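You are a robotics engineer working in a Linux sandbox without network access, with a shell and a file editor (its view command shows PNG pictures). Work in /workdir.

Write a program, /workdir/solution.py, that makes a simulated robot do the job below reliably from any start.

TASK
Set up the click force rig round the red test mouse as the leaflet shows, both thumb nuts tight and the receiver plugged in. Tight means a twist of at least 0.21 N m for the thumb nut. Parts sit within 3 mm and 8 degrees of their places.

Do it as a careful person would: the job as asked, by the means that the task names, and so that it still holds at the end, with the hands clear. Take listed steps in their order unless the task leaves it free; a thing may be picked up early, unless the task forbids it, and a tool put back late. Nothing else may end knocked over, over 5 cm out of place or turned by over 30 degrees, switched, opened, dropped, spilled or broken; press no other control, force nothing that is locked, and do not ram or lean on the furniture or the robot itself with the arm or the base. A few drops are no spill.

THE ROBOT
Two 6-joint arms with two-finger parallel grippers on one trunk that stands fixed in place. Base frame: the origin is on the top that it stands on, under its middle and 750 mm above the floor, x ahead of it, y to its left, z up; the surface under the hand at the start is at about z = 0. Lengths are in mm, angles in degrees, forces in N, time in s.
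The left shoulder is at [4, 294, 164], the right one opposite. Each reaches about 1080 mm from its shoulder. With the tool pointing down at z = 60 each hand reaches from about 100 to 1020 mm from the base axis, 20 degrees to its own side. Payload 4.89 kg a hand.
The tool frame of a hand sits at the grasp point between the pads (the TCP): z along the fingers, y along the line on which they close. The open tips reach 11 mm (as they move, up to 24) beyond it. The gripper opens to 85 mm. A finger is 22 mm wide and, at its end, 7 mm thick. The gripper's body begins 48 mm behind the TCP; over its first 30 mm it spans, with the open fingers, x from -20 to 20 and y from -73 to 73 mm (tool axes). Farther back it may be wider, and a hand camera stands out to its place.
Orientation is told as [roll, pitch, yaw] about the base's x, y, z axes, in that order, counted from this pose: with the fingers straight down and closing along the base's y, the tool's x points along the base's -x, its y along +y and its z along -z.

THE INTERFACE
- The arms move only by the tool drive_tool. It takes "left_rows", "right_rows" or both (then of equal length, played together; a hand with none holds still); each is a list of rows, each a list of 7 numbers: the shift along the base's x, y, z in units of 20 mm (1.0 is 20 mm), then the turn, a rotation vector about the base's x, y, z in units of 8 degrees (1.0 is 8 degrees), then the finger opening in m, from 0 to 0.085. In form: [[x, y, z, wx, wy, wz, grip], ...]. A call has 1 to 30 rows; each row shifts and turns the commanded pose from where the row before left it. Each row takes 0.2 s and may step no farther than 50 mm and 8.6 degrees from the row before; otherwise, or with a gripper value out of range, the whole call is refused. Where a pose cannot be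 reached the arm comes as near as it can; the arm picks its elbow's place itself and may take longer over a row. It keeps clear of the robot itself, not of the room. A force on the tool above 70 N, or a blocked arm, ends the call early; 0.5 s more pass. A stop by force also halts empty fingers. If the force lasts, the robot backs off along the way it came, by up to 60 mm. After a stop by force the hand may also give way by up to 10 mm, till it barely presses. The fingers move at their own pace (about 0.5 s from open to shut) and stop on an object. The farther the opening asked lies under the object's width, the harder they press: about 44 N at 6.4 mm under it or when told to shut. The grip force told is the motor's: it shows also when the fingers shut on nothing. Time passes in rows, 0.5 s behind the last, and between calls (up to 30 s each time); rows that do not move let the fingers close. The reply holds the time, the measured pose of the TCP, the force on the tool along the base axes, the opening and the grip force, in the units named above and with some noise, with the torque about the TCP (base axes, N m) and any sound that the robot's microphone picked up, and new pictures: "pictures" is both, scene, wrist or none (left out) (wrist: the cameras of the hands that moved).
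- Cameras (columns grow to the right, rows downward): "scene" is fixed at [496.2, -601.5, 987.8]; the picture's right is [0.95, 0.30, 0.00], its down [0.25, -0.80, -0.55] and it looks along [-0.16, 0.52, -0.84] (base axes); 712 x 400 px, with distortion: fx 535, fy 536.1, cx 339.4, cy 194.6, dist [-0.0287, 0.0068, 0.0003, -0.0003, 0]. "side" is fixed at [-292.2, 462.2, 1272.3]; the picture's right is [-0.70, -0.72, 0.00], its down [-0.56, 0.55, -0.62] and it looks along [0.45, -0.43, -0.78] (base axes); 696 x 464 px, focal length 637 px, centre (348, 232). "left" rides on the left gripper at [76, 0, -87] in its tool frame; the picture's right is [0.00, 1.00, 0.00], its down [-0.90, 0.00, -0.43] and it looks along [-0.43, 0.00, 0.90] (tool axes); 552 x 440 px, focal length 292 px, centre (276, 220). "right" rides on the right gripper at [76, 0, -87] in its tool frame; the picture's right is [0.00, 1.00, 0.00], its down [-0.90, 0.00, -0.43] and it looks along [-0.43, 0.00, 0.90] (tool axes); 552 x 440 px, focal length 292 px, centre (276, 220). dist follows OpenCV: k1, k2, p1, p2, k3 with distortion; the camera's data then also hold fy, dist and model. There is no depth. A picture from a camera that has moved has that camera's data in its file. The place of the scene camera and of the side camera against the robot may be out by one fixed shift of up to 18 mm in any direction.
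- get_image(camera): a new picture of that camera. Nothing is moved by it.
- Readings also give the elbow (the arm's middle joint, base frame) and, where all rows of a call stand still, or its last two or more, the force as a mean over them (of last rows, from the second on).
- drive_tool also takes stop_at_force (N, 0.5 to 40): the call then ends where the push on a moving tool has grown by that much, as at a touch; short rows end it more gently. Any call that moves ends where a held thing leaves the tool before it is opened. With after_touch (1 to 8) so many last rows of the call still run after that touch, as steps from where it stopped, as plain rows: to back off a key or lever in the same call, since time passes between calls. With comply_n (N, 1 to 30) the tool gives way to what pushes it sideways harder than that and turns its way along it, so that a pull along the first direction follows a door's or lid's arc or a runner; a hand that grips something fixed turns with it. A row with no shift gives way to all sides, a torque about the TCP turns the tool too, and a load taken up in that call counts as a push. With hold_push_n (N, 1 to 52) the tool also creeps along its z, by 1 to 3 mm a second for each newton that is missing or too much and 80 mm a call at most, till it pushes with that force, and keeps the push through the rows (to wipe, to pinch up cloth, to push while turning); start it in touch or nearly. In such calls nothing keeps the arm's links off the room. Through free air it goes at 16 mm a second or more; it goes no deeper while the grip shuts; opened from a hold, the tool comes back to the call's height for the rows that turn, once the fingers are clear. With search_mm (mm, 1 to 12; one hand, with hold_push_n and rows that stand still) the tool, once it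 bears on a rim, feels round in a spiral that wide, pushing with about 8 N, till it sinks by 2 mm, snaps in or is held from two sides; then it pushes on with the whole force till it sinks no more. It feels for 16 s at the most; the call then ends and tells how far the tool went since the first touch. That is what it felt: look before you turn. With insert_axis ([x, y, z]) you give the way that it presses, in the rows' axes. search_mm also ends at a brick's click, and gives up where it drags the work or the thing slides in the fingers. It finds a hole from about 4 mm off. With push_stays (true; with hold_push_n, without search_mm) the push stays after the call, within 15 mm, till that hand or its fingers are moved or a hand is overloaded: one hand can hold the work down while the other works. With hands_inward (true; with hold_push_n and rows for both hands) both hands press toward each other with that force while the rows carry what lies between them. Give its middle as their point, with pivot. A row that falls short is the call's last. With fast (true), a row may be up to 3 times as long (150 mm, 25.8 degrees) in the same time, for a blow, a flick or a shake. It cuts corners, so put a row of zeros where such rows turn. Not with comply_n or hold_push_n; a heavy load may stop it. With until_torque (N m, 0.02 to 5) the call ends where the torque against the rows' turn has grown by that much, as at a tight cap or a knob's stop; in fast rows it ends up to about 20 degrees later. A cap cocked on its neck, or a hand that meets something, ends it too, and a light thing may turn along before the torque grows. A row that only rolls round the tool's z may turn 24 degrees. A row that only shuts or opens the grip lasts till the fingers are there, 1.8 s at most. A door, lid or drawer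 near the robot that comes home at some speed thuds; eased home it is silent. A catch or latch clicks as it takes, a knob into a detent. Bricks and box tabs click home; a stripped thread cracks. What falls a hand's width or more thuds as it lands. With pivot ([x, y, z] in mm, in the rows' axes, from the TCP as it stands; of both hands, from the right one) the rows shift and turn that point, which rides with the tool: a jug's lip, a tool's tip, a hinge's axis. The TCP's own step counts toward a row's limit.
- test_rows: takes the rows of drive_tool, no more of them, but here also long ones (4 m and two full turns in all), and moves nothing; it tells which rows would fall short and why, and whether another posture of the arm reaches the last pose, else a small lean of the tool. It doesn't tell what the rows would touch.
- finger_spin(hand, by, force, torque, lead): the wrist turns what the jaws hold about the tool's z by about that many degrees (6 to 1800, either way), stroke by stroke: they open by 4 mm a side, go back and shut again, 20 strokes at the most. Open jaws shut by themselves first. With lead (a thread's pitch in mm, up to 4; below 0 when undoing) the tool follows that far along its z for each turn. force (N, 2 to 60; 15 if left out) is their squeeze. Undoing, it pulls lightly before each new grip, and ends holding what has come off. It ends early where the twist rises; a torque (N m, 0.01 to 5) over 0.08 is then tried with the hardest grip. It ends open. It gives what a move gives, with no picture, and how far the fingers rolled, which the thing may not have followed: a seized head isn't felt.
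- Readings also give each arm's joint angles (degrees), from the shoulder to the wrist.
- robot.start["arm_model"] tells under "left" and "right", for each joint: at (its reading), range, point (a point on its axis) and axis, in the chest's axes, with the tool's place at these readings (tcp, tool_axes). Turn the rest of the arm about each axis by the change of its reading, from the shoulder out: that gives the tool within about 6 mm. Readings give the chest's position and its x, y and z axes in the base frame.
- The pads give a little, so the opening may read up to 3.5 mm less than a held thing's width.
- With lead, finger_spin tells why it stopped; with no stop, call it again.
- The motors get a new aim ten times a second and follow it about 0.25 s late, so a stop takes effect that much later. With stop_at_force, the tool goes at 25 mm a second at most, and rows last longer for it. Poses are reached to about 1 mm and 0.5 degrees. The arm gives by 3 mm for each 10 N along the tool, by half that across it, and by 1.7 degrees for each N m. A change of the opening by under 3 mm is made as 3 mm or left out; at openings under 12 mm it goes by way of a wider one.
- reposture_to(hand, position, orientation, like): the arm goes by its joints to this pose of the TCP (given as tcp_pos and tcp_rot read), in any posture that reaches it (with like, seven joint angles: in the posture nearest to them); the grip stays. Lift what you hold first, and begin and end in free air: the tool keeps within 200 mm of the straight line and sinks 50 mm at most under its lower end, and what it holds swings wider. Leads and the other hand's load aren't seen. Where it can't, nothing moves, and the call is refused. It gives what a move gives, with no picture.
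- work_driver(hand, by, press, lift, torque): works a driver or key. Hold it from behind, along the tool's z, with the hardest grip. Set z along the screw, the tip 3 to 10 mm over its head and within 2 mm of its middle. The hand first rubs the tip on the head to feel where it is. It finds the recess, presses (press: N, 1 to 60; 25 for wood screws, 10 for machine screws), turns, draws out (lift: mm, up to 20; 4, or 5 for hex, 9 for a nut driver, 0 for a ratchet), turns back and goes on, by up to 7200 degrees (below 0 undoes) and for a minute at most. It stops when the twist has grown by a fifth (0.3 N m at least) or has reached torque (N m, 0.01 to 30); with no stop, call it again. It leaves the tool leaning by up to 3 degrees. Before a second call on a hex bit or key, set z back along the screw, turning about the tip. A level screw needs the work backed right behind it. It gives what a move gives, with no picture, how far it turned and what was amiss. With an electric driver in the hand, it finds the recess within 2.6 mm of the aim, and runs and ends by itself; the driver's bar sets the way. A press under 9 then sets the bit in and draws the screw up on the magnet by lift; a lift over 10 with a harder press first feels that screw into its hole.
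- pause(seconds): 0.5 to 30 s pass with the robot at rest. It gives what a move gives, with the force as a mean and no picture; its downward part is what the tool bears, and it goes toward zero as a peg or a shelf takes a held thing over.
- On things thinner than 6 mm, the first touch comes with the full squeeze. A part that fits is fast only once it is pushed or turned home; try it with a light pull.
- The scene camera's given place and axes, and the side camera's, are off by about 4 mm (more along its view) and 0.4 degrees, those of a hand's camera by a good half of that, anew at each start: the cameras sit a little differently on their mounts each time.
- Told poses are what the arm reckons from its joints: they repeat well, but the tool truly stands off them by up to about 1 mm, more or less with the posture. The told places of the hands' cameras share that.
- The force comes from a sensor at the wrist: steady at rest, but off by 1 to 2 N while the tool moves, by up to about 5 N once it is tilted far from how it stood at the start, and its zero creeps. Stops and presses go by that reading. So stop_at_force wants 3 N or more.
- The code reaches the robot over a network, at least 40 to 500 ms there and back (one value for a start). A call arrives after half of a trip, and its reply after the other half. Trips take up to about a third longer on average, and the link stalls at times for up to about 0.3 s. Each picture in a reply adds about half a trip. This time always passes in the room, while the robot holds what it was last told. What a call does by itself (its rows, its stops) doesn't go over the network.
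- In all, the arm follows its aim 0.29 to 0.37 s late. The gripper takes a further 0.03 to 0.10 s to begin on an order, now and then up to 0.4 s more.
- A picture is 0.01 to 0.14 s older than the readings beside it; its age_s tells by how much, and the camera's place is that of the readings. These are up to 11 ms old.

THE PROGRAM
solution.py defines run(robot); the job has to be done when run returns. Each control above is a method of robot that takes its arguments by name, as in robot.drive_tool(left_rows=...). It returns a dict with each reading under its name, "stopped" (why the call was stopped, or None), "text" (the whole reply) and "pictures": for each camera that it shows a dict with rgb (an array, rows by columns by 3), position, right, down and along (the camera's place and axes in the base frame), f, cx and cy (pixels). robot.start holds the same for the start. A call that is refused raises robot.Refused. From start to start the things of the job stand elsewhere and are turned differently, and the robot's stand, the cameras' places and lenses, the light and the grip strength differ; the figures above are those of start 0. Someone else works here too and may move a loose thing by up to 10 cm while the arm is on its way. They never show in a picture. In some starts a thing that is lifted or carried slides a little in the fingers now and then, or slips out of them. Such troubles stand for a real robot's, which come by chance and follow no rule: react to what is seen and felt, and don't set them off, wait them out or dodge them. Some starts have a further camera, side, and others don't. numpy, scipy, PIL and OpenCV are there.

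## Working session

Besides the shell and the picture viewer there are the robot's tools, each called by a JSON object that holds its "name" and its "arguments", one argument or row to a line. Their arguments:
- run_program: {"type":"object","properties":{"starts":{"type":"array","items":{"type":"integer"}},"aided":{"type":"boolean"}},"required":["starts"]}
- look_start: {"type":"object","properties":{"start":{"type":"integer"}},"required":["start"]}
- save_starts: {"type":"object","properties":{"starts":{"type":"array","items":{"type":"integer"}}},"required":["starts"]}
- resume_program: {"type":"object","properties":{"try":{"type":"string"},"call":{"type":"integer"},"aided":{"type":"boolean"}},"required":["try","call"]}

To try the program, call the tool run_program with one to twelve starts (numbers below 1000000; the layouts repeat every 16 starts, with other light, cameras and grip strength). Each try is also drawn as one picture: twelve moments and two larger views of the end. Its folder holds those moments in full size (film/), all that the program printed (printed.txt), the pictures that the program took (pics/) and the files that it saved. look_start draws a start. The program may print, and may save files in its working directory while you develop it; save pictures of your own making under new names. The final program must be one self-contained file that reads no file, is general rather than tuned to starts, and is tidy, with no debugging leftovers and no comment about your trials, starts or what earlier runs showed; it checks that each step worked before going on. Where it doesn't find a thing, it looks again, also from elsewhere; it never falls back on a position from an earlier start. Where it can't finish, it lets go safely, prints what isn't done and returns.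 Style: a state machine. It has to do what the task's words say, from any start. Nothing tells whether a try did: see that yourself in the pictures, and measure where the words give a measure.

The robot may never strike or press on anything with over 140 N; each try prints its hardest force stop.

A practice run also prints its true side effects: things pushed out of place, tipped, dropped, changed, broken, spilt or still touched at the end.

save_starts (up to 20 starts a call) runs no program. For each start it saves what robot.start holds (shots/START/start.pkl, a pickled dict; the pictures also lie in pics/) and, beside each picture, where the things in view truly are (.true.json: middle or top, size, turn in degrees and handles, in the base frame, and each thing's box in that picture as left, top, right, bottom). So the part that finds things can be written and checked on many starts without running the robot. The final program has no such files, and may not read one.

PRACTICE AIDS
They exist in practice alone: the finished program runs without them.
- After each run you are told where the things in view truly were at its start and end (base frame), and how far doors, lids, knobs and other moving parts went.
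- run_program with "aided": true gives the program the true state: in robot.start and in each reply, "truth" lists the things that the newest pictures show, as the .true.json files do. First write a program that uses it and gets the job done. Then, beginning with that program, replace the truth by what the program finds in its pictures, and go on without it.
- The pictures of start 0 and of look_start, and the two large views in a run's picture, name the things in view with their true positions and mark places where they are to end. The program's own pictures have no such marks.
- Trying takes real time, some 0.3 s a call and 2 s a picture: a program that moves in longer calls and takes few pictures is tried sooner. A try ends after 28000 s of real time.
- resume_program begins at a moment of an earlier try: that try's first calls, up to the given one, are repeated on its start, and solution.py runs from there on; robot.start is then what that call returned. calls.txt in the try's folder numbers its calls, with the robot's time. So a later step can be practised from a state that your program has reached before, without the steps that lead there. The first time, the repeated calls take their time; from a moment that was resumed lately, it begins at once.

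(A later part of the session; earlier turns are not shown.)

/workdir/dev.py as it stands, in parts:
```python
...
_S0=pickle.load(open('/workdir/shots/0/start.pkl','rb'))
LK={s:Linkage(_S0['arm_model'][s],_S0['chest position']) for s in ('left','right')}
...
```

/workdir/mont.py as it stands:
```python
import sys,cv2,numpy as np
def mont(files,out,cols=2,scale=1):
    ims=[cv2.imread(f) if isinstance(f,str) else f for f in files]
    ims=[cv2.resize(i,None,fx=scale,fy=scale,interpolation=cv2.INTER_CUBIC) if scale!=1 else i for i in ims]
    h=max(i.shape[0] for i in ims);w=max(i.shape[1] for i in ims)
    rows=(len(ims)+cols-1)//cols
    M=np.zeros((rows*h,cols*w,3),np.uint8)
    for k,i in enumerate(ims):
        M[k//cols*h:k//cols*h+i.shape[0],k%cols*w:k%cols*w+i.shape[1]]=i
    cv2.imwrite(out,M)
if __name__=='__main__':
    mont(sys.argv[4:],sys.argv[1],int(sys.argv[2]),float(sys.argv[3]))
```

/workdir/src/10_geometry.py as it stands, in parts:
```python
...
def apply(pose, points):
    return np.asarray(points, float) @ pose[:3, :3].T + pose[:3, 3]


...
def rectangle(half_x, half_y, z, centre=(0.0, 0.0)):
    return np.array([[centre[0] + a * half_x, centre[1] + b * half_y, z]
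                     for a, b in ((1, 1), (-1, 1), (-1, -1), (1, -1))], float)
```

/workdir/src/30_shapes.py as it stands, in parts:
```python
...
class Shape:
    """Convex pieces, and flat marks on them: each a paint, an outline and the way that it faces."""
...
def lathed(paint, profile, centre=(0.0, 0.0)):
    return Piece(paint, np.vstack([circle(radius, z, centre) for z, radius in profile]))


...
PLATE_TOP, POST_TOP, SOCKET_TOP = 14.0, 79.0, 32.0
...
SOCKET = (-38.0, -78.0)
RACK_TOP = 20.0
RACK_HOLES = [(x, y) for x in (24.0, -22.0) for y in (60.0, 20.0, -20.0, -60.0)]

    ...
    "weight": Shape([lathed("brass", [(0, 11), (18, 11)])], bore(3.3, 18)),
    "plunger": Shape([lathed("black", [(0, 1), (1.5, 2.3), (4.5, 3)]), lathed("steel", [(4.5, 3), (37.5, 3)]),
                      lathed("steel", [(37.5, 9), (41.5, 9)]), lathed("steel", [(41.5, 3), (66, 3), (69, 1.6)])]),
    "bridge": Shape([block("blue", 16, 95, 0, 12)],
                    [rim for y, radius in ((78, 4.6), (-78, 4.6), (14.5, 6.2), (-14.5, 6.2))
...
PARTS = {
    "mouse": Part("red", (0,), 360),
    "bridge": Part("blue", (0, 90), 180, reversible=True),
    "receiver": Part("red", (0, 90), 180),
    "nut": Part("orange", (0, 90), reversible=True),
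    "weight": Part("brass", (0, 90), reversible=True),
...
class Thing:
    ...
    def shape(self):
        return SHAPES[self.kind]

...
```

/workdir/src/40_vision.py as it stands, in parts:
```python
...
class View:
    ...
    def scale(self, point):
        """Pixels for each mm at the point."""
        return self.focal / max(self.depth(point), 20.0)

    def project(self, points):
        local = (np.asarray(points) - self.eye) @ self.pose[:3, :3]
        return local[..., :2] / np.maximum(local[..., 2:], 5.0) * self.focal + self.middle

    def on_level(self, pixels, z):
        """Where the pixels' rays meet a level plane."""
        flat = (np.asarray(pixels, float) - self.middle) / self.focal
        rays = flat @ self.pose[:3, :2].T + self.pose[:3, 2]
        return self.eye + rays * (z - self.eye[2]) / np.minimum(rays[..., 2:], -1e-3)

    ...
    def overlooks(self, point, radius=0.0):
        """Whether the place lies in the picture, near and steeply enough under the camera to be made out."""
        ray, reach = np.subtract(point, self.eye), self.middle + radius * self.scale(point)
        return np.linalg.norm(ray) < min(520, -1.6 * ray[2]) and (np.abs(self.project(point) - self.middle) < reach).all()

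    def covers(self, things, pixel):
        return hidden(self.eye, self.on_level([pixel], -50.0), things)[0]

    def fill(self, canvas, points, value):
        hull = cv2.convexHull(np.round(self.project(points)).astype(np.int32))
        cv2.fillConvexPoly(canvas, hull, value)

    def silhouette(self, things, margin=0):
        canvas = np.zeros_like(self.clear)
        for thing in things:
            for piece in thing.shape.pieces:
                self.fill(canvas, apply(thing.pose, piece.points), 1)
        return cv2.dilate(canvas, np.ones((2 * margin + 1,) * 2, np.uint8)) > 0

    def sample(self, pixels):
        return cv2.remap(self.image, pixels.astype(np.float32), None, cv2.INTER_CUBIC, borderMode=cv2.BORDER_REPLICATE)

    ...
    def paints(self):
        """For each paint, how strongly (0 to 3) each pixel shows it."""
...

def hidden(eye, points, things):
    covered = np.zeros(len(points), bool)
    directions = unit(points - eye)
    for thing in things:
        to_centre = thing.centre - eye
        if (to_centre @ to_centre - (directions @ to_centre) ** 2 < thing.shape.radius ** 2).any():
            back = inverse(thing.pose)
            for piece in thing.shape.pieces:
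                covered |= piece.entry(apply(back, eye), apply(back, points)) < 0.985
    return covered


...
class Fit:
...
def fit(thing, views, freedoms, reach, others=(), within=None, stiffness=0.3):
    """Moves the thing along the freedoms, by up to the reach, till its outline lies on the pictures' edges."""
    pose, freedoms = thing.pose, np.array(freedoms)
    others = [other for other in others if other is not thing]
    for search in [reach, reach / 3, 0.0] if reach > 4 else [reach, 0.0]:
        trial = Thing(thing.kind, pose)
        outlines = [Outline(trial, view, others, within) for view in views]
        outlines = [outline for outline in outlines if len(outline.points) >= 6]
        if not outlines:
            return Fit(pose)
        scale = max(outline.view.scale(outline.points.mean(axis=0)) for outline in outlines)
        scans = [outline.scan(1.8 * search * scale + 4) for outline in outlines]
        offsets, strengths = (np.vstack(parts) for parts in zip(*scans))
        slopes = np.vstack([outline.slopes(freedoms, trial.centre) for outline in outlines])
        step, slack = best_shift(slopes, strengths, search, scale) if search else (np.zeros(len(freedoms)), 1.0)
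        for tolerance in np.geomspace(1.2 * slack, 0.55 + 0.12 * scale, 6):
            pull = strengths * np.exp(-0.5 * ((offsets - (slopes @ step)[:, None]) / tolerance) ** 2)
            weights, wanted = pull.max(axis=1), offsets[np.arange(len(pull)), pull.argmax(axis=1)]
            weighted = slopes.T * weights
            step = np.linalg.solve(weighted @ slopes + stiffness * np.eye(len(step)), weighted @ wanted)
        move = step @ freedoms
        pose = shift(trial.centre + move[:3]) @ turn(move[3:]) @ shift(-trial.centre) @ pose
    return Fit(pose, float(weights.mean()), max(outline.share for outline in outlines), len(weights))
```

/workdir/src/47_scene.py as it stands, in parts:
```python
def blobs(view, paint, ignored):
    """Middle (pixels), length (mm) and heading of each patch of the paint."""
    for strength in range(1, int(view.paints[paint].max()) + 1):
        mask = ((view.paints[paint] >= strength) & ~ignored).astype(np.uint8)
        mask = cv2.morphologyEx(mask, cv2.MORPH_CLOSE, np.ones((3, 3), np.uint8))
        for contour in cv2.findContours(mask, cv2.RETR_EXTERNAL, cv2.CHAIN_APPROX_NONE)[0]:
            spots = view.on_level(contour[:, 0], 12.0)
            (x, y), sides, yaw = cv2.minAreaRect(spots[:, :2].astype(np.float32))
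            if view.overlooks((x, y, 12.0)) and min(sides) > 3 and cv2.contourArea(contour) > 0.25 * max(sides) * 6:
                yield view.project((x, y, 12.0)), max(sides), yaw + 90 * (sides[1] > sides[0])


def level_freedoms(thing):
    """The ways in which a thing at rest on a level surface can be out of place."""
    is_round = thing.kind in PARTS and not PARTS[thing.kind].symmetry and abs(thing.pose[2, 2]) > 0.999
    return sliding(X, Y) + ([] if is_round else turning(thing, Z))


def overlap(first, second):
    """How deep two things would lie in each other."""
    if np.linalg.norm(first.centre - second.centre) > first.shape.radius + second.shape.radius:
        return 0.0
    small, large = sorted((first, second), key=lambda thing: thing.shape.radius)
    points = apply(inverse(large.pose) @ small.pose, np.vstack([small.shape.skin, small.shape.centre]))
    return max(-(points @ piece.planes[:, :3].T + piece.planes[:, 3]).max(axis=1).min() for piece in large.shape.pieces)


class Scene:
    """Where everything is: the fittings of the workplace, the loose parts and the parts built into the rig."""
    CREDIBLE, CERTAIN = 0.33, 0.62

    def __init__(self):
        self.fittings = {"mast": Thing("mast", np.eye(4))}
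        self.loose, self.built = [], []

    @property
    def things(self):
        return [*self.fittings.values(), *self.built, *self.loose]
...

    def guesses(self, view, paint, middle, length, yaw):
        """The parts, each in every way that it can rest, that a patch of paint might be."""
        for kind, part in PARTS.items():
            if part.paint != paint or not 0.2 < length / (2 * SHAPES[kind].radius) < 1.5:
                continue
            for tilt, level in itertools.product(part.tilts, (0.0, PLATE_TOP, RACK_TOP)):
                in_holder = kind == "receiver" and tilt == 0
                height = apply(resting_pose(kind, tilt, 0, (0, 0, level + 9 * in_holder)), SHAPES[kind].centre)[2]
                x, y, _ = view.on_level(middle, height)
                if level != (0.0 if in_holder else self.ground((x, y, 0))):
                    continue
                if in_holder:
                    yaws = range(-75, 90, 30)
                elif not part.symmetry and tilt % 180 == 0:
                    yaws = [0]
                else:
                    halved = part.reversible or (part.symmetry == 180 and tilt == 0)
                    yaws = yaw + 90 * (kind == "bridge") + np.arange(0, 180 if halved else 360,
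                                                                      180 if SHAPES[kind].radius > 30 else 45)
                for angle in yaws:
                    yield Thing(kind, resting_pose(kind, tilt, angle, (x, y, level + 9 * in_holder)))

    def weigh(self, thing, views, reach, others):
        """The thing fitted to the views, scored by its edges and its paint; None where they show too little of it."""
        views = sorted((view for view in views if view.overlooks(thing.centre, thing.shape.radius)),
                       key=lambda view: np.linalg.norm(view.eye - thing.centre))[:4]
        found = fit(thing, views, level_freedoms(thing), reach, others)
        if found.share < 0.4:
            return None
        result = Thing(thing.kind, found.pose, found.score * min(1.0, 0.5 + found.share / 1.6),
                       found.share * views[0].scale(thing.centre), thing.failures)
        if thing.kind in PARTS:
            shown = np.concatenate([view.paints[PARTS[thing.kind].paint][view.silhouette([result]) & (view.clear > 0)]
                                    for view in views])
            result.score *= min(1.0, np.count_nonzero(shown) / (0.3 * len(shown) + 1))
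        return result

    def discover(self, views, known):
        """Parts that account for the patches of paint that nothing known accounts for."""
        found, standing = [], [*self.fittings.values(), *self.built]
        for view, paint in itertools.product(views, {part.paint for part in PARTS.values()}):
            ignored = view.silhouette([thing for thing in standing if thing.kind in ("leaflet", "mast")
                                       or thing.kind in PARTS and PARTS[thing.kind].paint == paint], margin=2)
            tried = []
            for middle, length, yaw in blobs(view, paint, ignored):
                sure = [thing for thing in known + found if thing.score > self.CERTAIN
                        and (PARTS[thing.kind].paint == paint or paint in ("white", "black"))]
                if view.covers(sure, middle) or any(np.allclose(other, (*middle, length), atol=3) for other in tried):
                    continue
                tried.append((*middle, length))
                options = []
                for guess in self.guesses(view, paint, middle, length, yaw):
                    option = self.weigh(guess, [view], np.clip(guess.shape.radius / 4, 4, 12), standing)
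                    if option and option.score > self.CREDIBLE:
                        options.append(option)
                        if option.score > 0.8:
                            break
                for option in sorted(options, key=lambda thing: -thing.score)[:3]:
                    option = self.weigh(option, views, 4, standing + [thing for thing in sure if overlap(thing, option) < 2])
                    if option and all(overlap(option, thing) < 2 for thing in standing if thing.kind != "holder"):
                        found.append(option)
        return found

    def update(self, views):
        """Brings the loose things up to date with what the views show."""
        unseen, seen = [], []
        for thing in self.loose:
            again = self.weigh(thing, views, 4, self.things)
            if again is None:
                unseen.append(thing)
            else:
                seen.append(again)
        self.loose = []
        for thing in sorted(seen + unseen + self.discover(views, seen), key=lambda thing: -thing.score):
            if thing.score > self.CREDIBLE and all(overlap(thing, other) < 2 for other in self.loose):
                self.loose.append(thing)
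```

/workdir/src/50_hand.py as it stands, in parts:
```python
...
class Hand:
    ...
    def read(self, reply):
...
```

View /workdir/v/a.png

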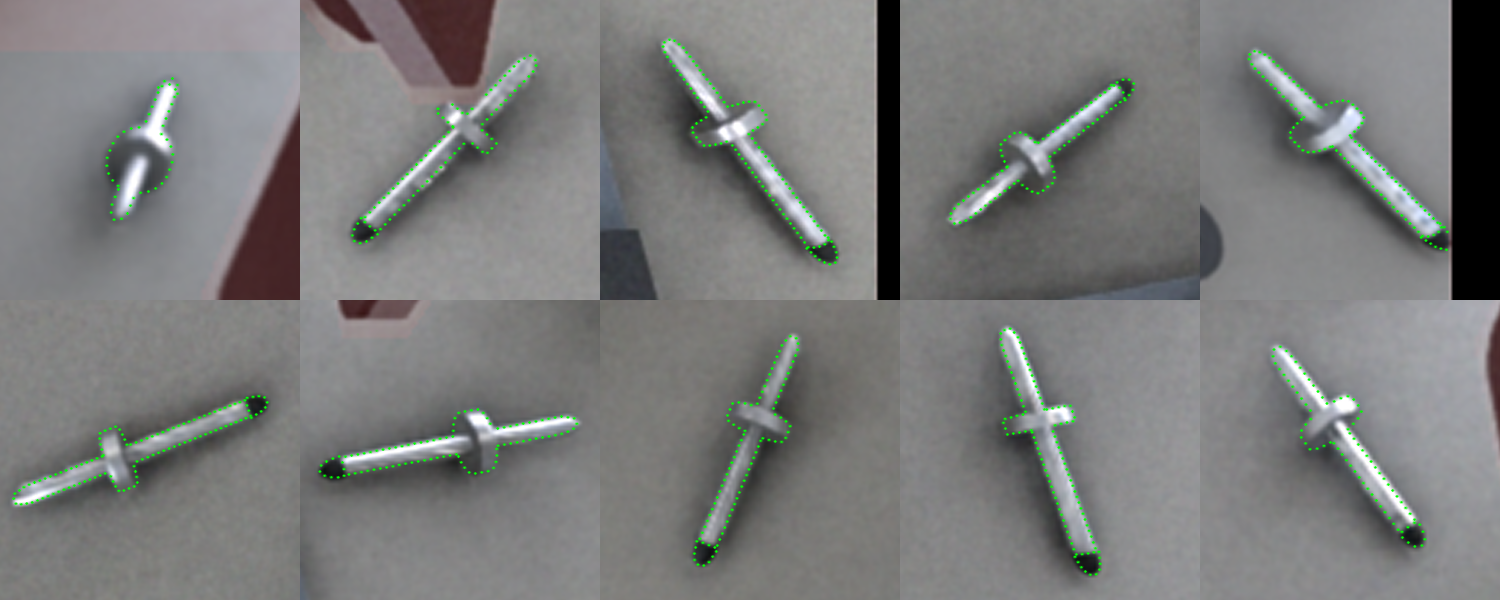

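```bash
cd /workdir && python - <<'E'
s=open('src/30_shapes.py').read()
a=s.index('    "plunger": Shape');b=s.index('    "bridge": Shape')
s=s[:a]+'''    "plunger": Shape([lathed("black", [(0, 1), (1.5, 2.1), (5.5, 3)]), lathed("steel", [(5.5, 2.7), (40.2, 2.7)]),
                      lathed("steel", [(40.2, 8.9), (44.3, 8.9)]), lathed("steel", [(44.3, 2.6), (66, 2.6), (69, 1.4)])]),
'''+s[b:]
s=s.replace('(80.5,)','(80.7,)')
s=s.replace('RACK_TOP = 20.0\n','''LETTERING = [rectangle(7, 45, PLATE_TOP, (-71, 25)), rectangle(7, 14, SOCKET_TOP, (-54, -78))]
RACK_TOP = 20.0
''')
open('src/30_shapes.py','w').write(s)
s=open('src/40_vision.py').read()
s=s.replace('''    return Fit(pose, float(weights.mean()), max(outline.share for outline in outlines), len(weights))
''','''    telltale = np.isin(np.concatenate([outline.paints for outline in outlines]), ("hole", "wheel", "black"))
    score = 0.8 * weights.mean() + 0.2 * weights[telltale if telltale.sum() > 3 else slice(None)].mean()
    return Fit(pose, float(score), max(outline.share for outline in outlines), len(weights))
''')
open('src/40_vision.py','w').write(s)
s=open('src/47_scene.py').read()
a=s.index('    def weigh');b=s.index('    def update')
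s=s[:a]+'''    def weigh(self, thing, views, reach, others):
        """The thing fitted to its best views, scored by its edges and its paint; None where they show too little."""
        results = []
        for view in sorted(views, key=lambda view: np.linalg.norm(view.eye - thing.centre)):
            if len(results) < 3 and view.overlooks(thing.centre, thing.shape.radius):
                found = fit(thing, [view], level_freedoms(thing), reach, others)
                result = Thing(thing.kind, found.pose, found.score * min(1.0, 0.5 + found.share / 1.6),
                               found.share ** 2 * view.scale(thing.centre), thing.failures)
                if found.share > 0.4:
                    result.score *= min(1.0, view.painted_share(result) / 0.3) if thing.kind in PARTS else 1.0
                    results.append(result)
        if not results:
            return None
        best = max(results, key=lambda result: result.sharpness * result.score)
        best.score = np.average([result.score for result in results], weights=[result.sharpness for result in results])
        return best

    def patches(self, view, paint):
        """The patches of a paint in the work area that are not on the rig's or the workplace's own surfaces."""
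        plate = self.fittings["plate"]
        ignored = view.silhouette([thing for thing in self.fittings.values() if thing.kind in ("leaflet", "mast")]
                                  + [thing for thing in self.built if PARTS[thing.kind].paint == paint], margin=2)
        if paint == "white":
            bright = [piece.points for piece in plate.shape.pieces[2:]] + LETTERING
            ignored |= view.cover([apply(plate.pose, points) for points in bright], margin=2)
        return [patch for patch in blobs(view, paint, ignored)
                if np.linalg.norm(view.on_level(patch[0], 12.0) - plate.centre) < self.work_radius]

    def discover(self, views, known):
        """Parts that account for the patches of paint that nothing known accounts for."""
        found, standing = [], [*self.fittings.values(), *self.built]
        for paint, view in itertools.product(dict.fromkeys(part.paint for part in PARTS.values()), views):
            tried = []
            for middle, length, yaw in self.patches(view, paint):
                sure = [thing for thing in known + found if thing.score > self.CERTAIN
                        and (PARTS[thing.kind].paint == paint or paint in ("white", "black"))]
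                if view.covers(sure, middle) or any(np.allclose(other, (*middle, length), atol=4) for other in tried):
                    continue
                tried.append((*middle, length))
                options = []
                for guess in self.guesses(view, paint, middle, length, yaw):
                    option = self.weigh(guess, [view], np.clip(guess.shape.radius / 5, 4, 12), standing)
                    if option and option.score > self.CREDIBLE:
                        options.append(option)
                        if option.score > 0.85:
                            break
                for option in sorted(options, key=lambda thing: -thing.score)[:3]:
                    option = self.weigh(option, views, 3, standing + [thing for thing in sure if overlap(thing, option) < 2])
                    if option and all(overlap(option, thing) < 2 for thing in standing if thing.kind != "holder"):
                        found.append(option)
        return found

'''+s[b:]
s=s.replace("self.loose, self.built = [], []","self.loose, self.built = [], []\n        self.work_radius = 540.0")
s=s.replace("np.vstack([small.shape.skin, small.shape.centre])","np.vstack([small.shape.skin] + [piece.centre for piece in small.shape.pieces])")
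open('src/47_scene.py','w').write(s)
s=open('src/40_vision.py').read()
a=s.index('    def silhouette');b=s.index('    def sample')
s=s[:a]+'''    def cover(self, solids, margin=0):
        """The pixels that these convex solids, each given by its points, take up."""
        canvas = np.zeros_like(self.clear)
        for points in solids:
            self.fill(canvas, points, 1)
        return (cv2.dilate(canvas, np.ones((2 * margin + 1,) * 2, np.uint8)) if margin else canvas).view(bool)

    def silhouette(self, things, margin=0):
        return self.cover([apply(thing.pose, piece.points) for thing in things for piece in thing.shape.pieces], margin)

    def painted_share(self, thing):
        """How much of a part's visible silhouette shows its paint."""
        shown = self.paints[PARTS[thing.kind].paint][self.silhouette([thing]) & self.clear.view(bool)]
        return np.count_nonzero(shown) / (len(shown) + 1)

'''+s[b:]
open('src/40_vision.py','w').write(s)
E
export OMP_NUM_THREADS=1; python m2.py; python -m cProfile -s cumtime m2.py 27 | head -45 | tail -32
```

```text
16 time 27.3 [ 521.22 -149.39] 0.5016383542311058
brid0.79 bush0.85 bush0.74 mous0.71 nut0.78 nut0.70 pin0.86 pin0.83 pin0.82 pin0.82 
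  ??pin0.37@[ 360. -281.    6.]t90 
  ??pin0.36@[ 288. -233.   20.]t90 plun0.61 plun0.57 rece0.69 spac0.91 spac0.88 
  ??spacer0.38@[ 257. -205.   10.]t90 weig0.76 weig0.76
  missed []
19 time 27.4 [474.35 -27.2 ] 0.06291966295234418
brid0.69 bush0.84 bush0.79 
  ??bush0.35@[522. 173.  10.]t90 mous0.71 nut0.71 
  ??nut0.67@[ 223. -373.    8.]t0 pin0.90 pin0.87 pin0.79 pin0.72 
  ??pin0.36@[ 292. -294.    6.]t90 plun0.72 plun0.64 
  ??plunger0.39@[525. 181.   8.]t81 rece0.70 spac0.88 spac0.86 
  ??spacer0.36@[462. 104.  10.]t90 
  ??spacer0.36@[361.  29.  24.]t90 
  ??spacer0.34@[ 271. -263.   10.]t90 weig0.72 weig0.67
  missed []
22 time 22.3 [422.76  20.74] -0.00041010834601671475
brid0.80 bush0.88 bush0.83 mous0.73 nut0.69 nut0.68 pin0.91 pin0.82 pin0.77 pin0.73 
  ??pin0.35@[200.  47.  20.]t90 
  ??pin0.35@[ 288. -495.    6.]t90 plun0.63 plun0.63 rece0.73 spac0.94 spac0.92 
  ??spacer0.37@[ 246. -202.   10.]t90 weig0.73 weig0.73
  missed []
26 time 26.9 [512.55   4.56] -1.3325550770023025
brid0.69 bush0.85 bush0.65 
  ??bush0.56@[699. 201.   9.]t90 mous0.73 nut0.62 
  ??nut0.61@[ 153. -221.    8.]t0 pin0.89 pin0.88 pin0.83 pin0.80 
  ??pin0.41@[ 389. -553.    6.]t90 plun0.68 plun0.68 rece0.69 spac0.92 spac0.90 weig0.66 weig0.62
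  missed []
27 time 28.5 [471.5 -30.5] 0.07793865885364817
brid0.78 bush0.68 bush0.66 mous0.76 nut0.72 
  ??nut0.67@[ 151. -196.    8.]t0 pin0.84 pin0.75 pin0.74 pin0.65 
  ??pin0.39@[ 339. -550.    6.]t90 plun0.68 plun0.59 
  ??plunger0.41@[ 467. -190.    8.]t81 rece0.66 spac0.77 spac0.65 
  ??spacer0.47@[ 294. -278.   10.]t90 
  ??spacer0.35@[220. -69.  10.]t90 weig0.75 weig0.67
  missed []
28 time 30.4 [505.5  31.7] -1.592226771966298
brid0.63 bush0.90 bush0.81 mous0.75 
  ??nut0.78@[250. -32.   8.]t0 nut0.73 pin0.87 pin0.84 pin0.81 pin0.76 plun0.75 DIR 
  ??plunger0.75@[448. 157.   8.]t81 rece0.76 spac0.92 spac0.90 
  ??spacer0.36@[446. 139.  10.]t90 
  ??spacer0.36@[ 405. -112.   10.]t90 
  ??spacer0.34@[101. 365.  10.]t90 weig0.75 weig0.69
  missed [('plunger', [449.0, 156.0, 8.0])]
    522/1    0.012    0.000   49.231   49.231 {built-in method builtins.exec}
        1    0.002    0.002   49.231   49.231 m2.py:1(<module>)
        1    0.000    0.000   38.934   38.934 47_scene.py:125(update)
        1    0.074    0.074   38.899   38.899 47_scene.py:101(discover)
     4035    0.178    0.000   36.745    0.009 47_scene.py:73(weigh)
     4314    2.530    0.001   34.710    0.008 40_vision.py:213(fit)
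     9682    1.163    0.000   15.804    0.002 40_vision.py:139(__init__)
        2    1.750    0.875    7.682    3.841 45_finding.py:40(find_by_holes)
  1060022    3.280    0.000    5.947    0.000 _linalg.py:2623(norm)
     5032    1.984    0.000    4.767    0.001 40_vision.py:201(best_shift)
    88101    2.502    0.000    4.636    0.000 30_shapes.py:21(entry)
    10284    0.729    0.000    4.410    0.000 40_vision.py:109(hidden)
    22985    1.516    0.000    4.224    0.000 40_vision.py:121(along_loop)
     9350    1.632    0.000    3.729    0.000 40_vision.py:165(scan)
   639841    2.812    0.000    2.812    0.000 {method 'reduce' of 'numpy.ufunc' objects}
     9350    0.391    0.000    2.760    0.000 40_vision.py:178(slopes)
       71    0.005    0.000    2.368    0.033 __init__.py:1(<module>)
    27075    0.611    0.000    2.028    0.000 numeric.py:1556(cross)
   134246    0.605    0.000    1.888    0.000 10_geometry.py:45(unit)
    65036    0.087    0.000    1.871    0.000 {method 'mean' of 'numpy.ndarray' objects}
   306498    1.687    0.000    1.793    0.000 10_geometry.py:37(apply)
    65094    0.582    0.000    1.787    0.000 _methods.py:117(_mean)
     4055    0.874    0.000    1.631    0.000 40_vision.py:87(painted_share)
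    55920    0.616    0.000    1.477    0.000 _linalg.py:382(solve)
    94203    1.446    0.000    1.446    0.000 {built-in method numpy.array}
    86480    1.381    0.000    1.425    0.000 40_vision.py:50(project)
   111479    0.157    0.000    1.388    0.000 fromnumeric.py:51(_wrapfunc)
    81289    0.347    0.000    1.273    0.000 numeric.py:1482(moveaxis)
     4271    0.069    0.000    1.178    0.000 47_scene.py:51(guesses)
     9350    0.029    0.000    1.062    0.000 40_vision.py:92(sample)
     9320    0.343    0.000    1.029    0.000 function_base.py:310(geomspace)
     9350    0.998    0.000    0.998    0.000 {remap}
```

```bash
cd /workdir && python - <<'E'
s=open('src/47_scene.py').read()
a=s.index('def blobs');b=s.index('def level_freedoms')
s=s[:a]+'''class Patch:
    """A patch of one paint in a view: its outline, and its middle, length and heading on the table."""

    def __init__(self, view, contour):
        self.view, self.hull = view, cv2.convexHull(contour).astype(np.float32)
        (x, y), sides, yaw = cv2.minAreaRect(view.on_level(self.hull[:, 0], 12.0)[:, :2].astype(np.float32))
        self.spot, self.width, self.length = np.array([x, y, 12.0]), min(sides), max(sides)
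        self.middle, self.yaw = view.project(self.spot), yaw + 90 * (sides[1] > sides[0])

    def likeness(self, hull):
        """How well it matches another convex outline: their common area over their joint area."""
        common = cv2.intersectConvexConvex(self.hull, hull)[0]
        return common / (cv2.contourArea(self.hull) + cv2.contourArea(hull) - common + 1e-6)

    def likeness_to(self, thing):
        return self.likeness(cv2.convexHull(self.view.project(apply(thing.pose, thing.shape.points)).astype(np.float32)))


'''+s[b:]
s=s.replace("def guesses(self, view, paint, middle, length, yaw):","def guesses(self, paint, patch):").replace("0.2 < length /","0.2 < patch.length /").replace("view.on_level(middle, height)","patch.view.on_level(patch.middle, height)")
s=s.replace('''                    yaws = yaw + 90 * (kind == "bridge") + np.arange(0, 180 if halved else 360,
                                                                      180 if SHAPES[kind].radius > 30 else 45)''','''                    turns = np.arange(0, 180 if halved else 360, 180 if SHAPES[kind].radius > 30 else 45)
                    yaws = patch.yaw + 90 * (kind == "bridge") + turns''')
s=s.replace('''        return [patch for patch in blobs(view, paint, ignored)
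                if np.linalg.norm(view.on_level(patch[0], 12.0) - plate.centre) < self.work_radius]
''','''        patches = []
        for strength in range(1, int(view.paints[paint].max()) + 1):
            mask = ((view.paints[paint] >= strength) & ~ignored).astype(np.uint8)
            mask = cv2.morphologyEx(mask, cv2.MORPH_CLOSE, np.ones((3, 3), np.uint8))
            for contour in cv2.findContours(mask, cv2.RETR_EXTERNAL, cv2.CHAIN_APPROX_SIMPLE)[0]:
                if cv2.contourArea(contour) > 10:
                    patch = Patch(view, contour)
                    if (view.overlooks(patch.spot) and np.linalg.norm(patch.spot - plate.centre) < self.work_radius
                            and patch.width > 3 and all(patch.likeness(other.hull) < 0.7 for other in patches)):
                        patches.append(patch)
        return patches
''')
a=s.index("            tried = []\n");b=s.index('                for option in sorted(options')
s=s[:a]+'''            for patch in self.patches(view, paint):
                sure = [thing for thing in known + found if thing.score > self.CERTAIN
                        and (PARTS[thing.kind].paint == paint or paint in ("white", "black"))]
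                if view.covers(sure, patch.middle):
                    continue
                guesses = {guess: patch.likeness_to(guess) + 0.1 * (guess.tilt % 180 < 1)
                           for guess in self.guesses(paint, patch)}
                options = []
                for guess in sorted(guesses, key=guesses.get, reverse=True)[:14]:
                    if guesses[guess] < 0.33 or (options and options[-1].score > 0.85):
                        break
                    option = self.weigh(guess, [view], np.clip(guess.shape.radius / 5, 4, 12), standing)
                    if option and option.score > self.CREDIBLE:
                        options.append(option)
'''+s[b:]
s=s.replace("CREDIBLE, CERTAIN = 0.33, 0.62","CREDIBLE, CERTAIN = 0.4, 0.64")
open('src/47_scene.py','w').write(s)
s=open('src/40_vision.py').read()
s=s.replace('''    others = [other for other in others if other is not thing]
''','''    others = [other for other in others if other is not thing and any(in_line(view.eye, thing, other, reach) for view in views)]
''')
s=s.replace('''def hidden(eye''','''def in_line(eye, thing, other, margin):
    """Whether the other thing may hide some of the thing from the eye."""
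    sight, offset = thing.centre - eye, other.centre - eye
    share = np.clip(offset @ sight / (sight @ sight), 0, 1)
    return np.linalg.norm(offset - share * sight) < other.shape.radius + thing.shape.radius + margin


def hidden(eye''')
open('src/40_vision.py','w').write(s)
E
export OMP_NUM_THREADS=1; python m2.py; cat > m1.py <<'E'
exec(open('dev.py').read())
for s in range(16):
    for f in glob.glob(f'shots/{s}/pics/*scene.true.json'):
        T=json.load(open(f));T=T if isinstance(T,list) else T['things']
        print(s,[(t['centre'],t['yaw'],t['tilt']) for t in T if t['name']=='plunger'])
E
python m1.py
```

```text
16 time 10.0 [ 521.22 -149.39] 0.5016383542311058
brid0.79 bush0.85 bush0.74 mous0.71 nut0.78 nut0.70 pin0.86 pin0.83 pin0.82 pin0.82 plun0.61 plun0.57 rece0.69 spac0.91 spac0.88 weig0.76 weig0.76
  missed []
19 time 7.5 [474.35 -27.2 ] 0.06291966295234418
brid0.69 bush0.84 bush0.79 mous0.71 nut0.71 
  ??nut0.67@[ 223. -373.    8.]t0 pin0.90 pin0.87 pin0.79 pin0.72 plun0.72 plun0.64 rece0.70 spac0.88 spac0.86 weig0.72 weig0.67
  missed []
22 time 8.1 [422.76  20.74] -0.00041010834601671475
brid0.80 bush0.88 bush0.83 mous0.73 nut0.69 nut0.68 pin0.91 pin0.82 pin0.77 pin0.73 plun0.63 plun0.63 rece0.73 spac0.94 spac0.92 weig0.73 weig0.73
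  missed []
26 time 9.3 [512.55   4.56] -1.3325550770023025
brid0.69 bush0.85 bush0.65 mous0.73 nut0.65 
  ??nut0.61@[ 153. -221.    8.]t0 pin0.89 pin0.88 pin0.83 pin0.80 
  ??pin0.49@[700. 205.   6.]t90 plun0.68 plun0.68 rece0.69 spac0.92 spac0.90 weig0.66 weig0.63
  missed []
27 time 8.3 [471.5 -30.5] 0.07793865885364817
brid0.78 bush0.68 bush0.65 mous0.76 nut0.72 
  ??nut0.67@[ 151. -196.    8.]t0 pin0.84 pin0.74 pin0.74 pin0.65 plun0.68 plun0.59 rece0.66 spac0.77 spac0.65 weig0.75 weig0.67
  missed []
28 time 9.5 [505.5  31.7] -1.592226771966298
brid0.63 bush0.90 bush0.81 mous0.75 
  ??nut0.78@[250. -32.   8.]t0 nut0.73 pin0.87 pin0.84 pin0.81 pin0.76 plun0.75 DIR 
  ??plunger0.75@[448. 157.   8.]t81 rece0.76 spac0.92 spac0.90 weig0.75 weig0.69
  missed [('plunger', [449.0, 156.0, 8.0])]
0 [([135.0, -60.0, 8.0], 147.0, 81), ([360.0, -282.0, 8.0], 119.0, 81)]
1 [([191.0, 231.0, 8.0], -74.0, 81), ([157.0, -41.0, 8.0], -177.0, 81)]
2 [([157.0, 62.0, 8.0], -164.0, 81), ([523.0, 277.0, 8.0], -66.0, 81)]
3 [([70.0, 151.0, 8.0], 32.0, 81), ([167.0, -146.0, 8.0], -53.0, 81)]
4 [([437.0, 122.0, 8.0], -80.0, 81), ([337.0, 326.0, 8.0], 100.0, 81)]
5 [([365.0, 346.0, 8.0], 49.0, 81), ([248.0, -137.0, 8.0], 55.0, 81)]
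6 [([127.0, 86.0, 8.0], -91.0, 81), ([330.0, 299.0, 8.0], 169.0, 81)]
7 [([392.0, 55.0, 8.0], -77.0, 81), ([120.0, 10.0, 8.0], 77.0, 81)]
8 [([463.0, 249.0, 8.0], -66.0, 81), ([452.0, 124.0, 8.0], 2.0, 81)]
9 [([195.0, 51.0, 8.0], -69.0, 81), ([175.0, -46.0, 8.0], 77.0, 81)]
10 [([110.0, 138.0, 8.0], 3.0, 81), ([181.0, 20.0, 8.0], 25.0, 81)]
11 [([135.0, -125.0, 8.0], 73.0, 81), ([204.0, -95.0, 8.0], 143.0, 81)]
12 [([449.0, 156.0, 8.0], -133.0, 81), ([188.0, 377.0, 8.0], 70.0, 81)]
13 [([542.0, 317.0, 8.0], 109.0, 81), ([407.0, 392.0, 8.0], 76.0, 81)]
14 [([490.0, 175.0, 8.0], -102.0, 81), ([109.0, -119.0, 8.0], 110.0, 81)]
15 [([170.0, -223.0, 8.0], -6.0, 81), ([173.0, 157.0, 8.0], 84.0, 81)]
```

View /workdir/v/a.png

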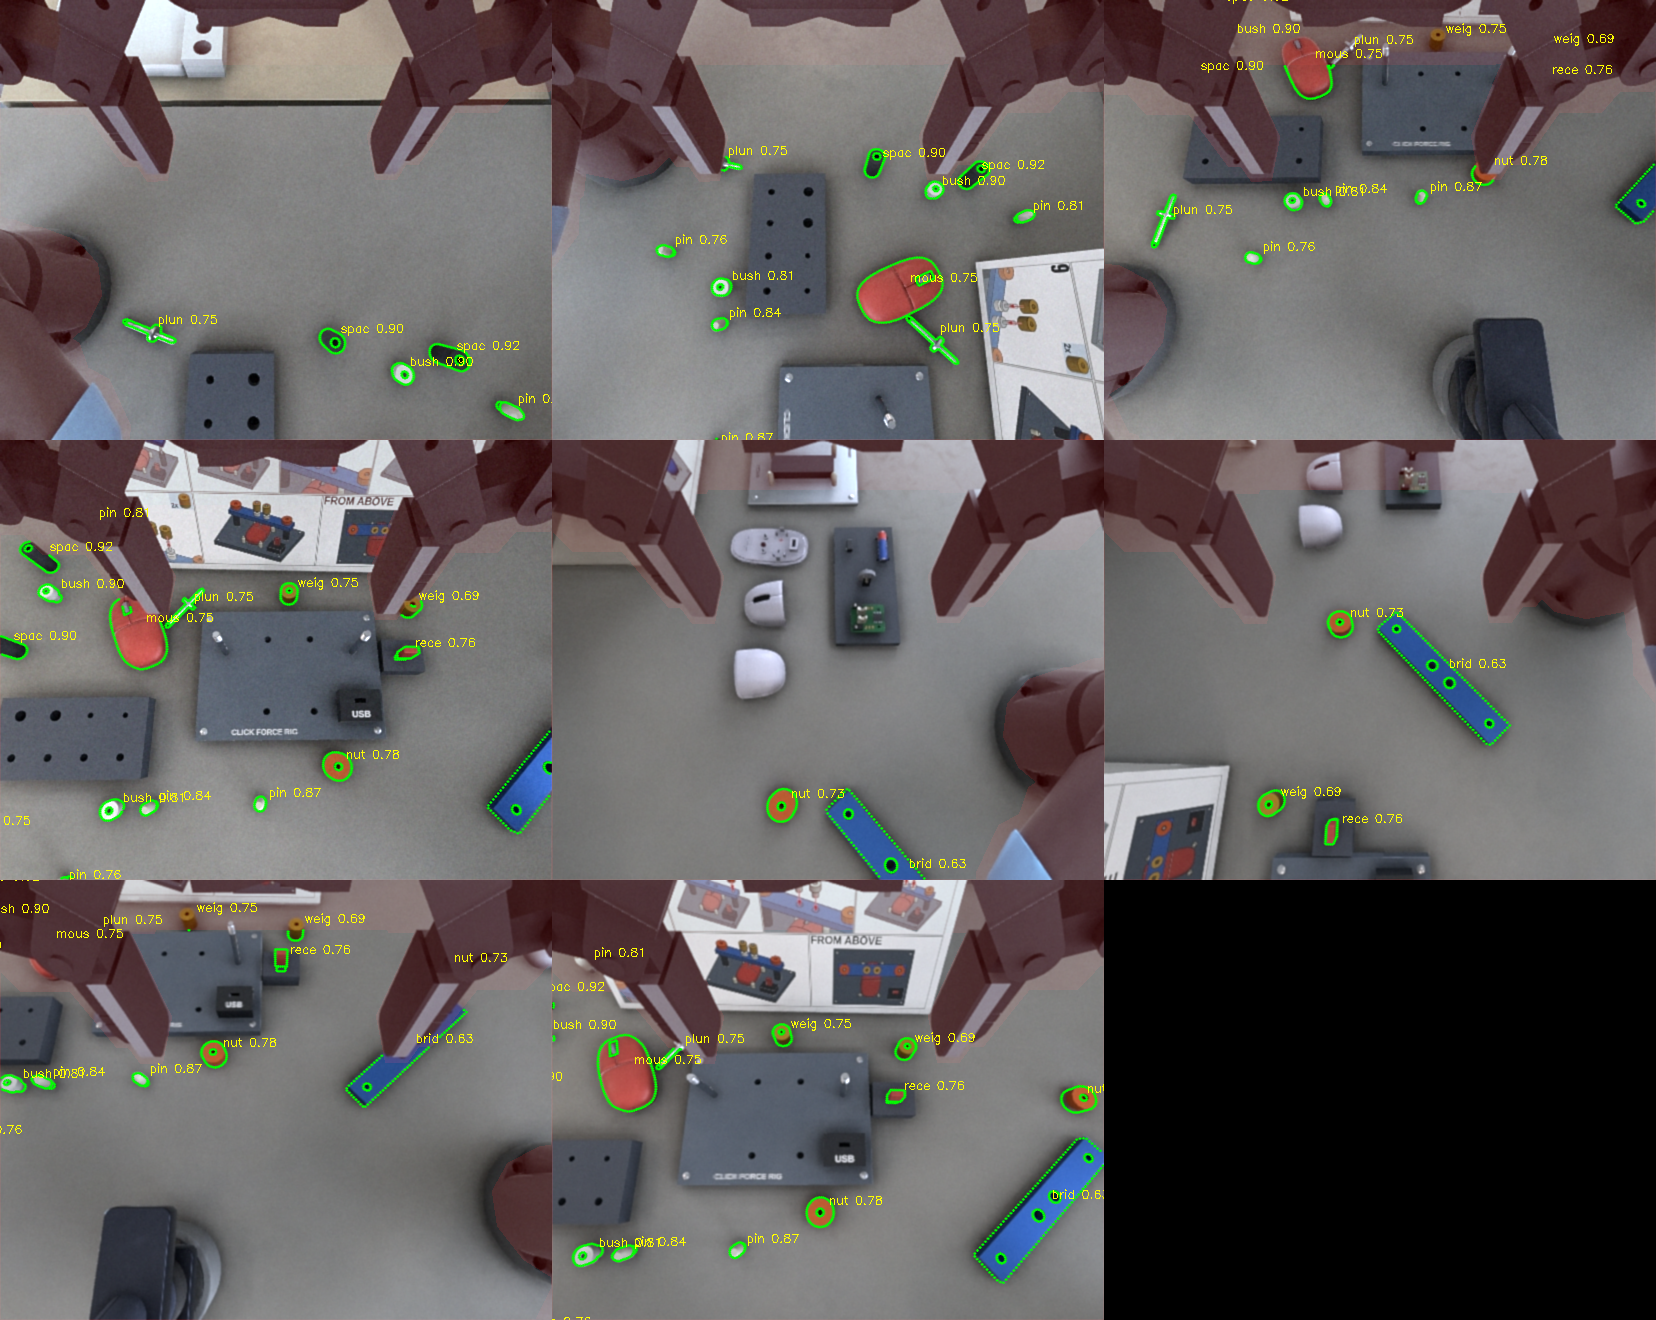

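```bash
cd /workdir && cat > m1.py <<'E'
exec(open('dev.py').read())
for s in ('left','right'):
    print(_S0['arm_model'][s]['range'],LK[s].foot,LK[s].sense)
for k in range(16):
    d=pickle.load(open(f'shots/{k}/start.pkl','rb'));print(k,d['left_tcp_pos'],d['right_tcp_pos'],d['left_tcp_rot'],d['chest position'],d['arm_model']['left']['point'][0])
E
python m1.py; cat runs/002_start2/printed.txt | tail -20; tail -12 runs/002_start2/calls.txt | cut -c1-400
```

```text
[[-170.0, 170.0], [-95.0, 112.0], [0.0, 0.0], [2.0, 164.0], [-66.0, 273.0], [-170.0, 170.0], [-175.0, 175.0]] [ 60.2 419.9 164. ] -1.0
[[-170.0, 170.0], [-95.0, 112.0], [0.0, 0.0], [2.0, 164.0], [-66.0, 273.0], [-170.0, 170.0], [-175.0, 175.0]] [  60.2 -420.1  164. ] 1.0
0 [558.7, 52.2, 351.0] [613.7, -483.2, 304.4] [-0.1, 0.1, 0.0] [0.2, -0.1, 164.0] [60.0, 420.0, 0.0]
1 [533.7, 173.4, 370.0] [547.0, -413.5, 302.2] [0.0, 0.0, 0.0] [0.0, 0.0, 163.8] [60.0, 420.0, 0.0]
2 [479.9, 290.8, 316.4] [586.5, -196.5, 332.5] [0.0, 0.0, 0.0] [-0.1, -0.0, 163.8] [60.0, 420.0, 0.0]
3 [625.6, 150.2, 278.6] [539.7, -484.5, 316.3] [0.0, 0.0, 0.0] [0.0, -0.1, 164.1] [60.0, 420.0, 0.0]
4 [532.0, 177.2, 371.4] [533.1, -310.8, 305.1] [0.0, 0.0, 0.0] [-0.0, -0.2, 164.2] [60.0, 420.0, 0.0]
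5 [595.9, 176.7, 272.1] [496.3, -261.5, 326.8] [0.0, 0.0, 0.0] [-0.1, -0.1, 164.0] [60.0, 420.0, 0.0]
6 [471.9, 304.7, 311.6] [557.4, -62.5, 289.5] [0.0, -0.1, 0.1] [-0.1, -0.2, 164.1] [60.0, 420.0, 0.0]
7 [590.5, 214.9, 307.6] [542.9, -326.6, 297.4] [0.0, 0.0, 0.1] [-0.1, -0.0, 164.0] [60.0, 420.0, 0.0]
8 [506.3, 617.9, 303.7] [474.0, 22.6, 275.4] [0.0, 0.0, 0.0] [0.2, 0.1, 163.9] [60.0, 420.0, 0.0]
9 [483.5, 360.2, 369.8] [580.6, -121.9, 321.6] [0.0, 0.0, 0.0] [-0.0, -0.0, 164.1] [60.0, 420.0, 0.0]
10 [654.1, 343.9, 299.1] [589.7, -243.8, 273.8] [0.0, 0.0, 0.0] [0.1, -0.0, 164.0] [60.0, 420.0, 0.0]
11 [618.6, 377.5, 272.4] [535.6, -167.8, 362.8] [0.0, 0.0, 0.0] [-0.1, -0.1, 163.9] [60.0, 420.0, 0.0]
12 [584.8, 476.3, 270.5] [387.6, -10.2, 369.5] [0.0, 0.0, 0.0] [-0.1, -0.0, 164.1] [60.0, 420.0, 0.0]
13 [470.1, 305.3, 330.0] [554.2, -87.4, 297.5] [0.0, 0.1, 0.0] [0.1, -0.1, 164.0] [60.0, 420.0, 0.0]
14 [474.5, 17.1, 294.5] [454.5, -445.8, 316.3] [0.0, 0.0, 0.1] [-0.1, 0.0, 164.1] [60.0, 420.0, 0.0]
15 [550.3, 354.6, 322.1] [622.5, -93.1, 278.4] [0.0, 0.0, 0.0] [0.0, 0.1, 163.8] [60.0, 420.0, 0.0]cat: runs/002_start2/printed.txt: No such file or directory
tail: cannot open 'runs/002_start2/calls.txt' for reading: No such file or directory
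```

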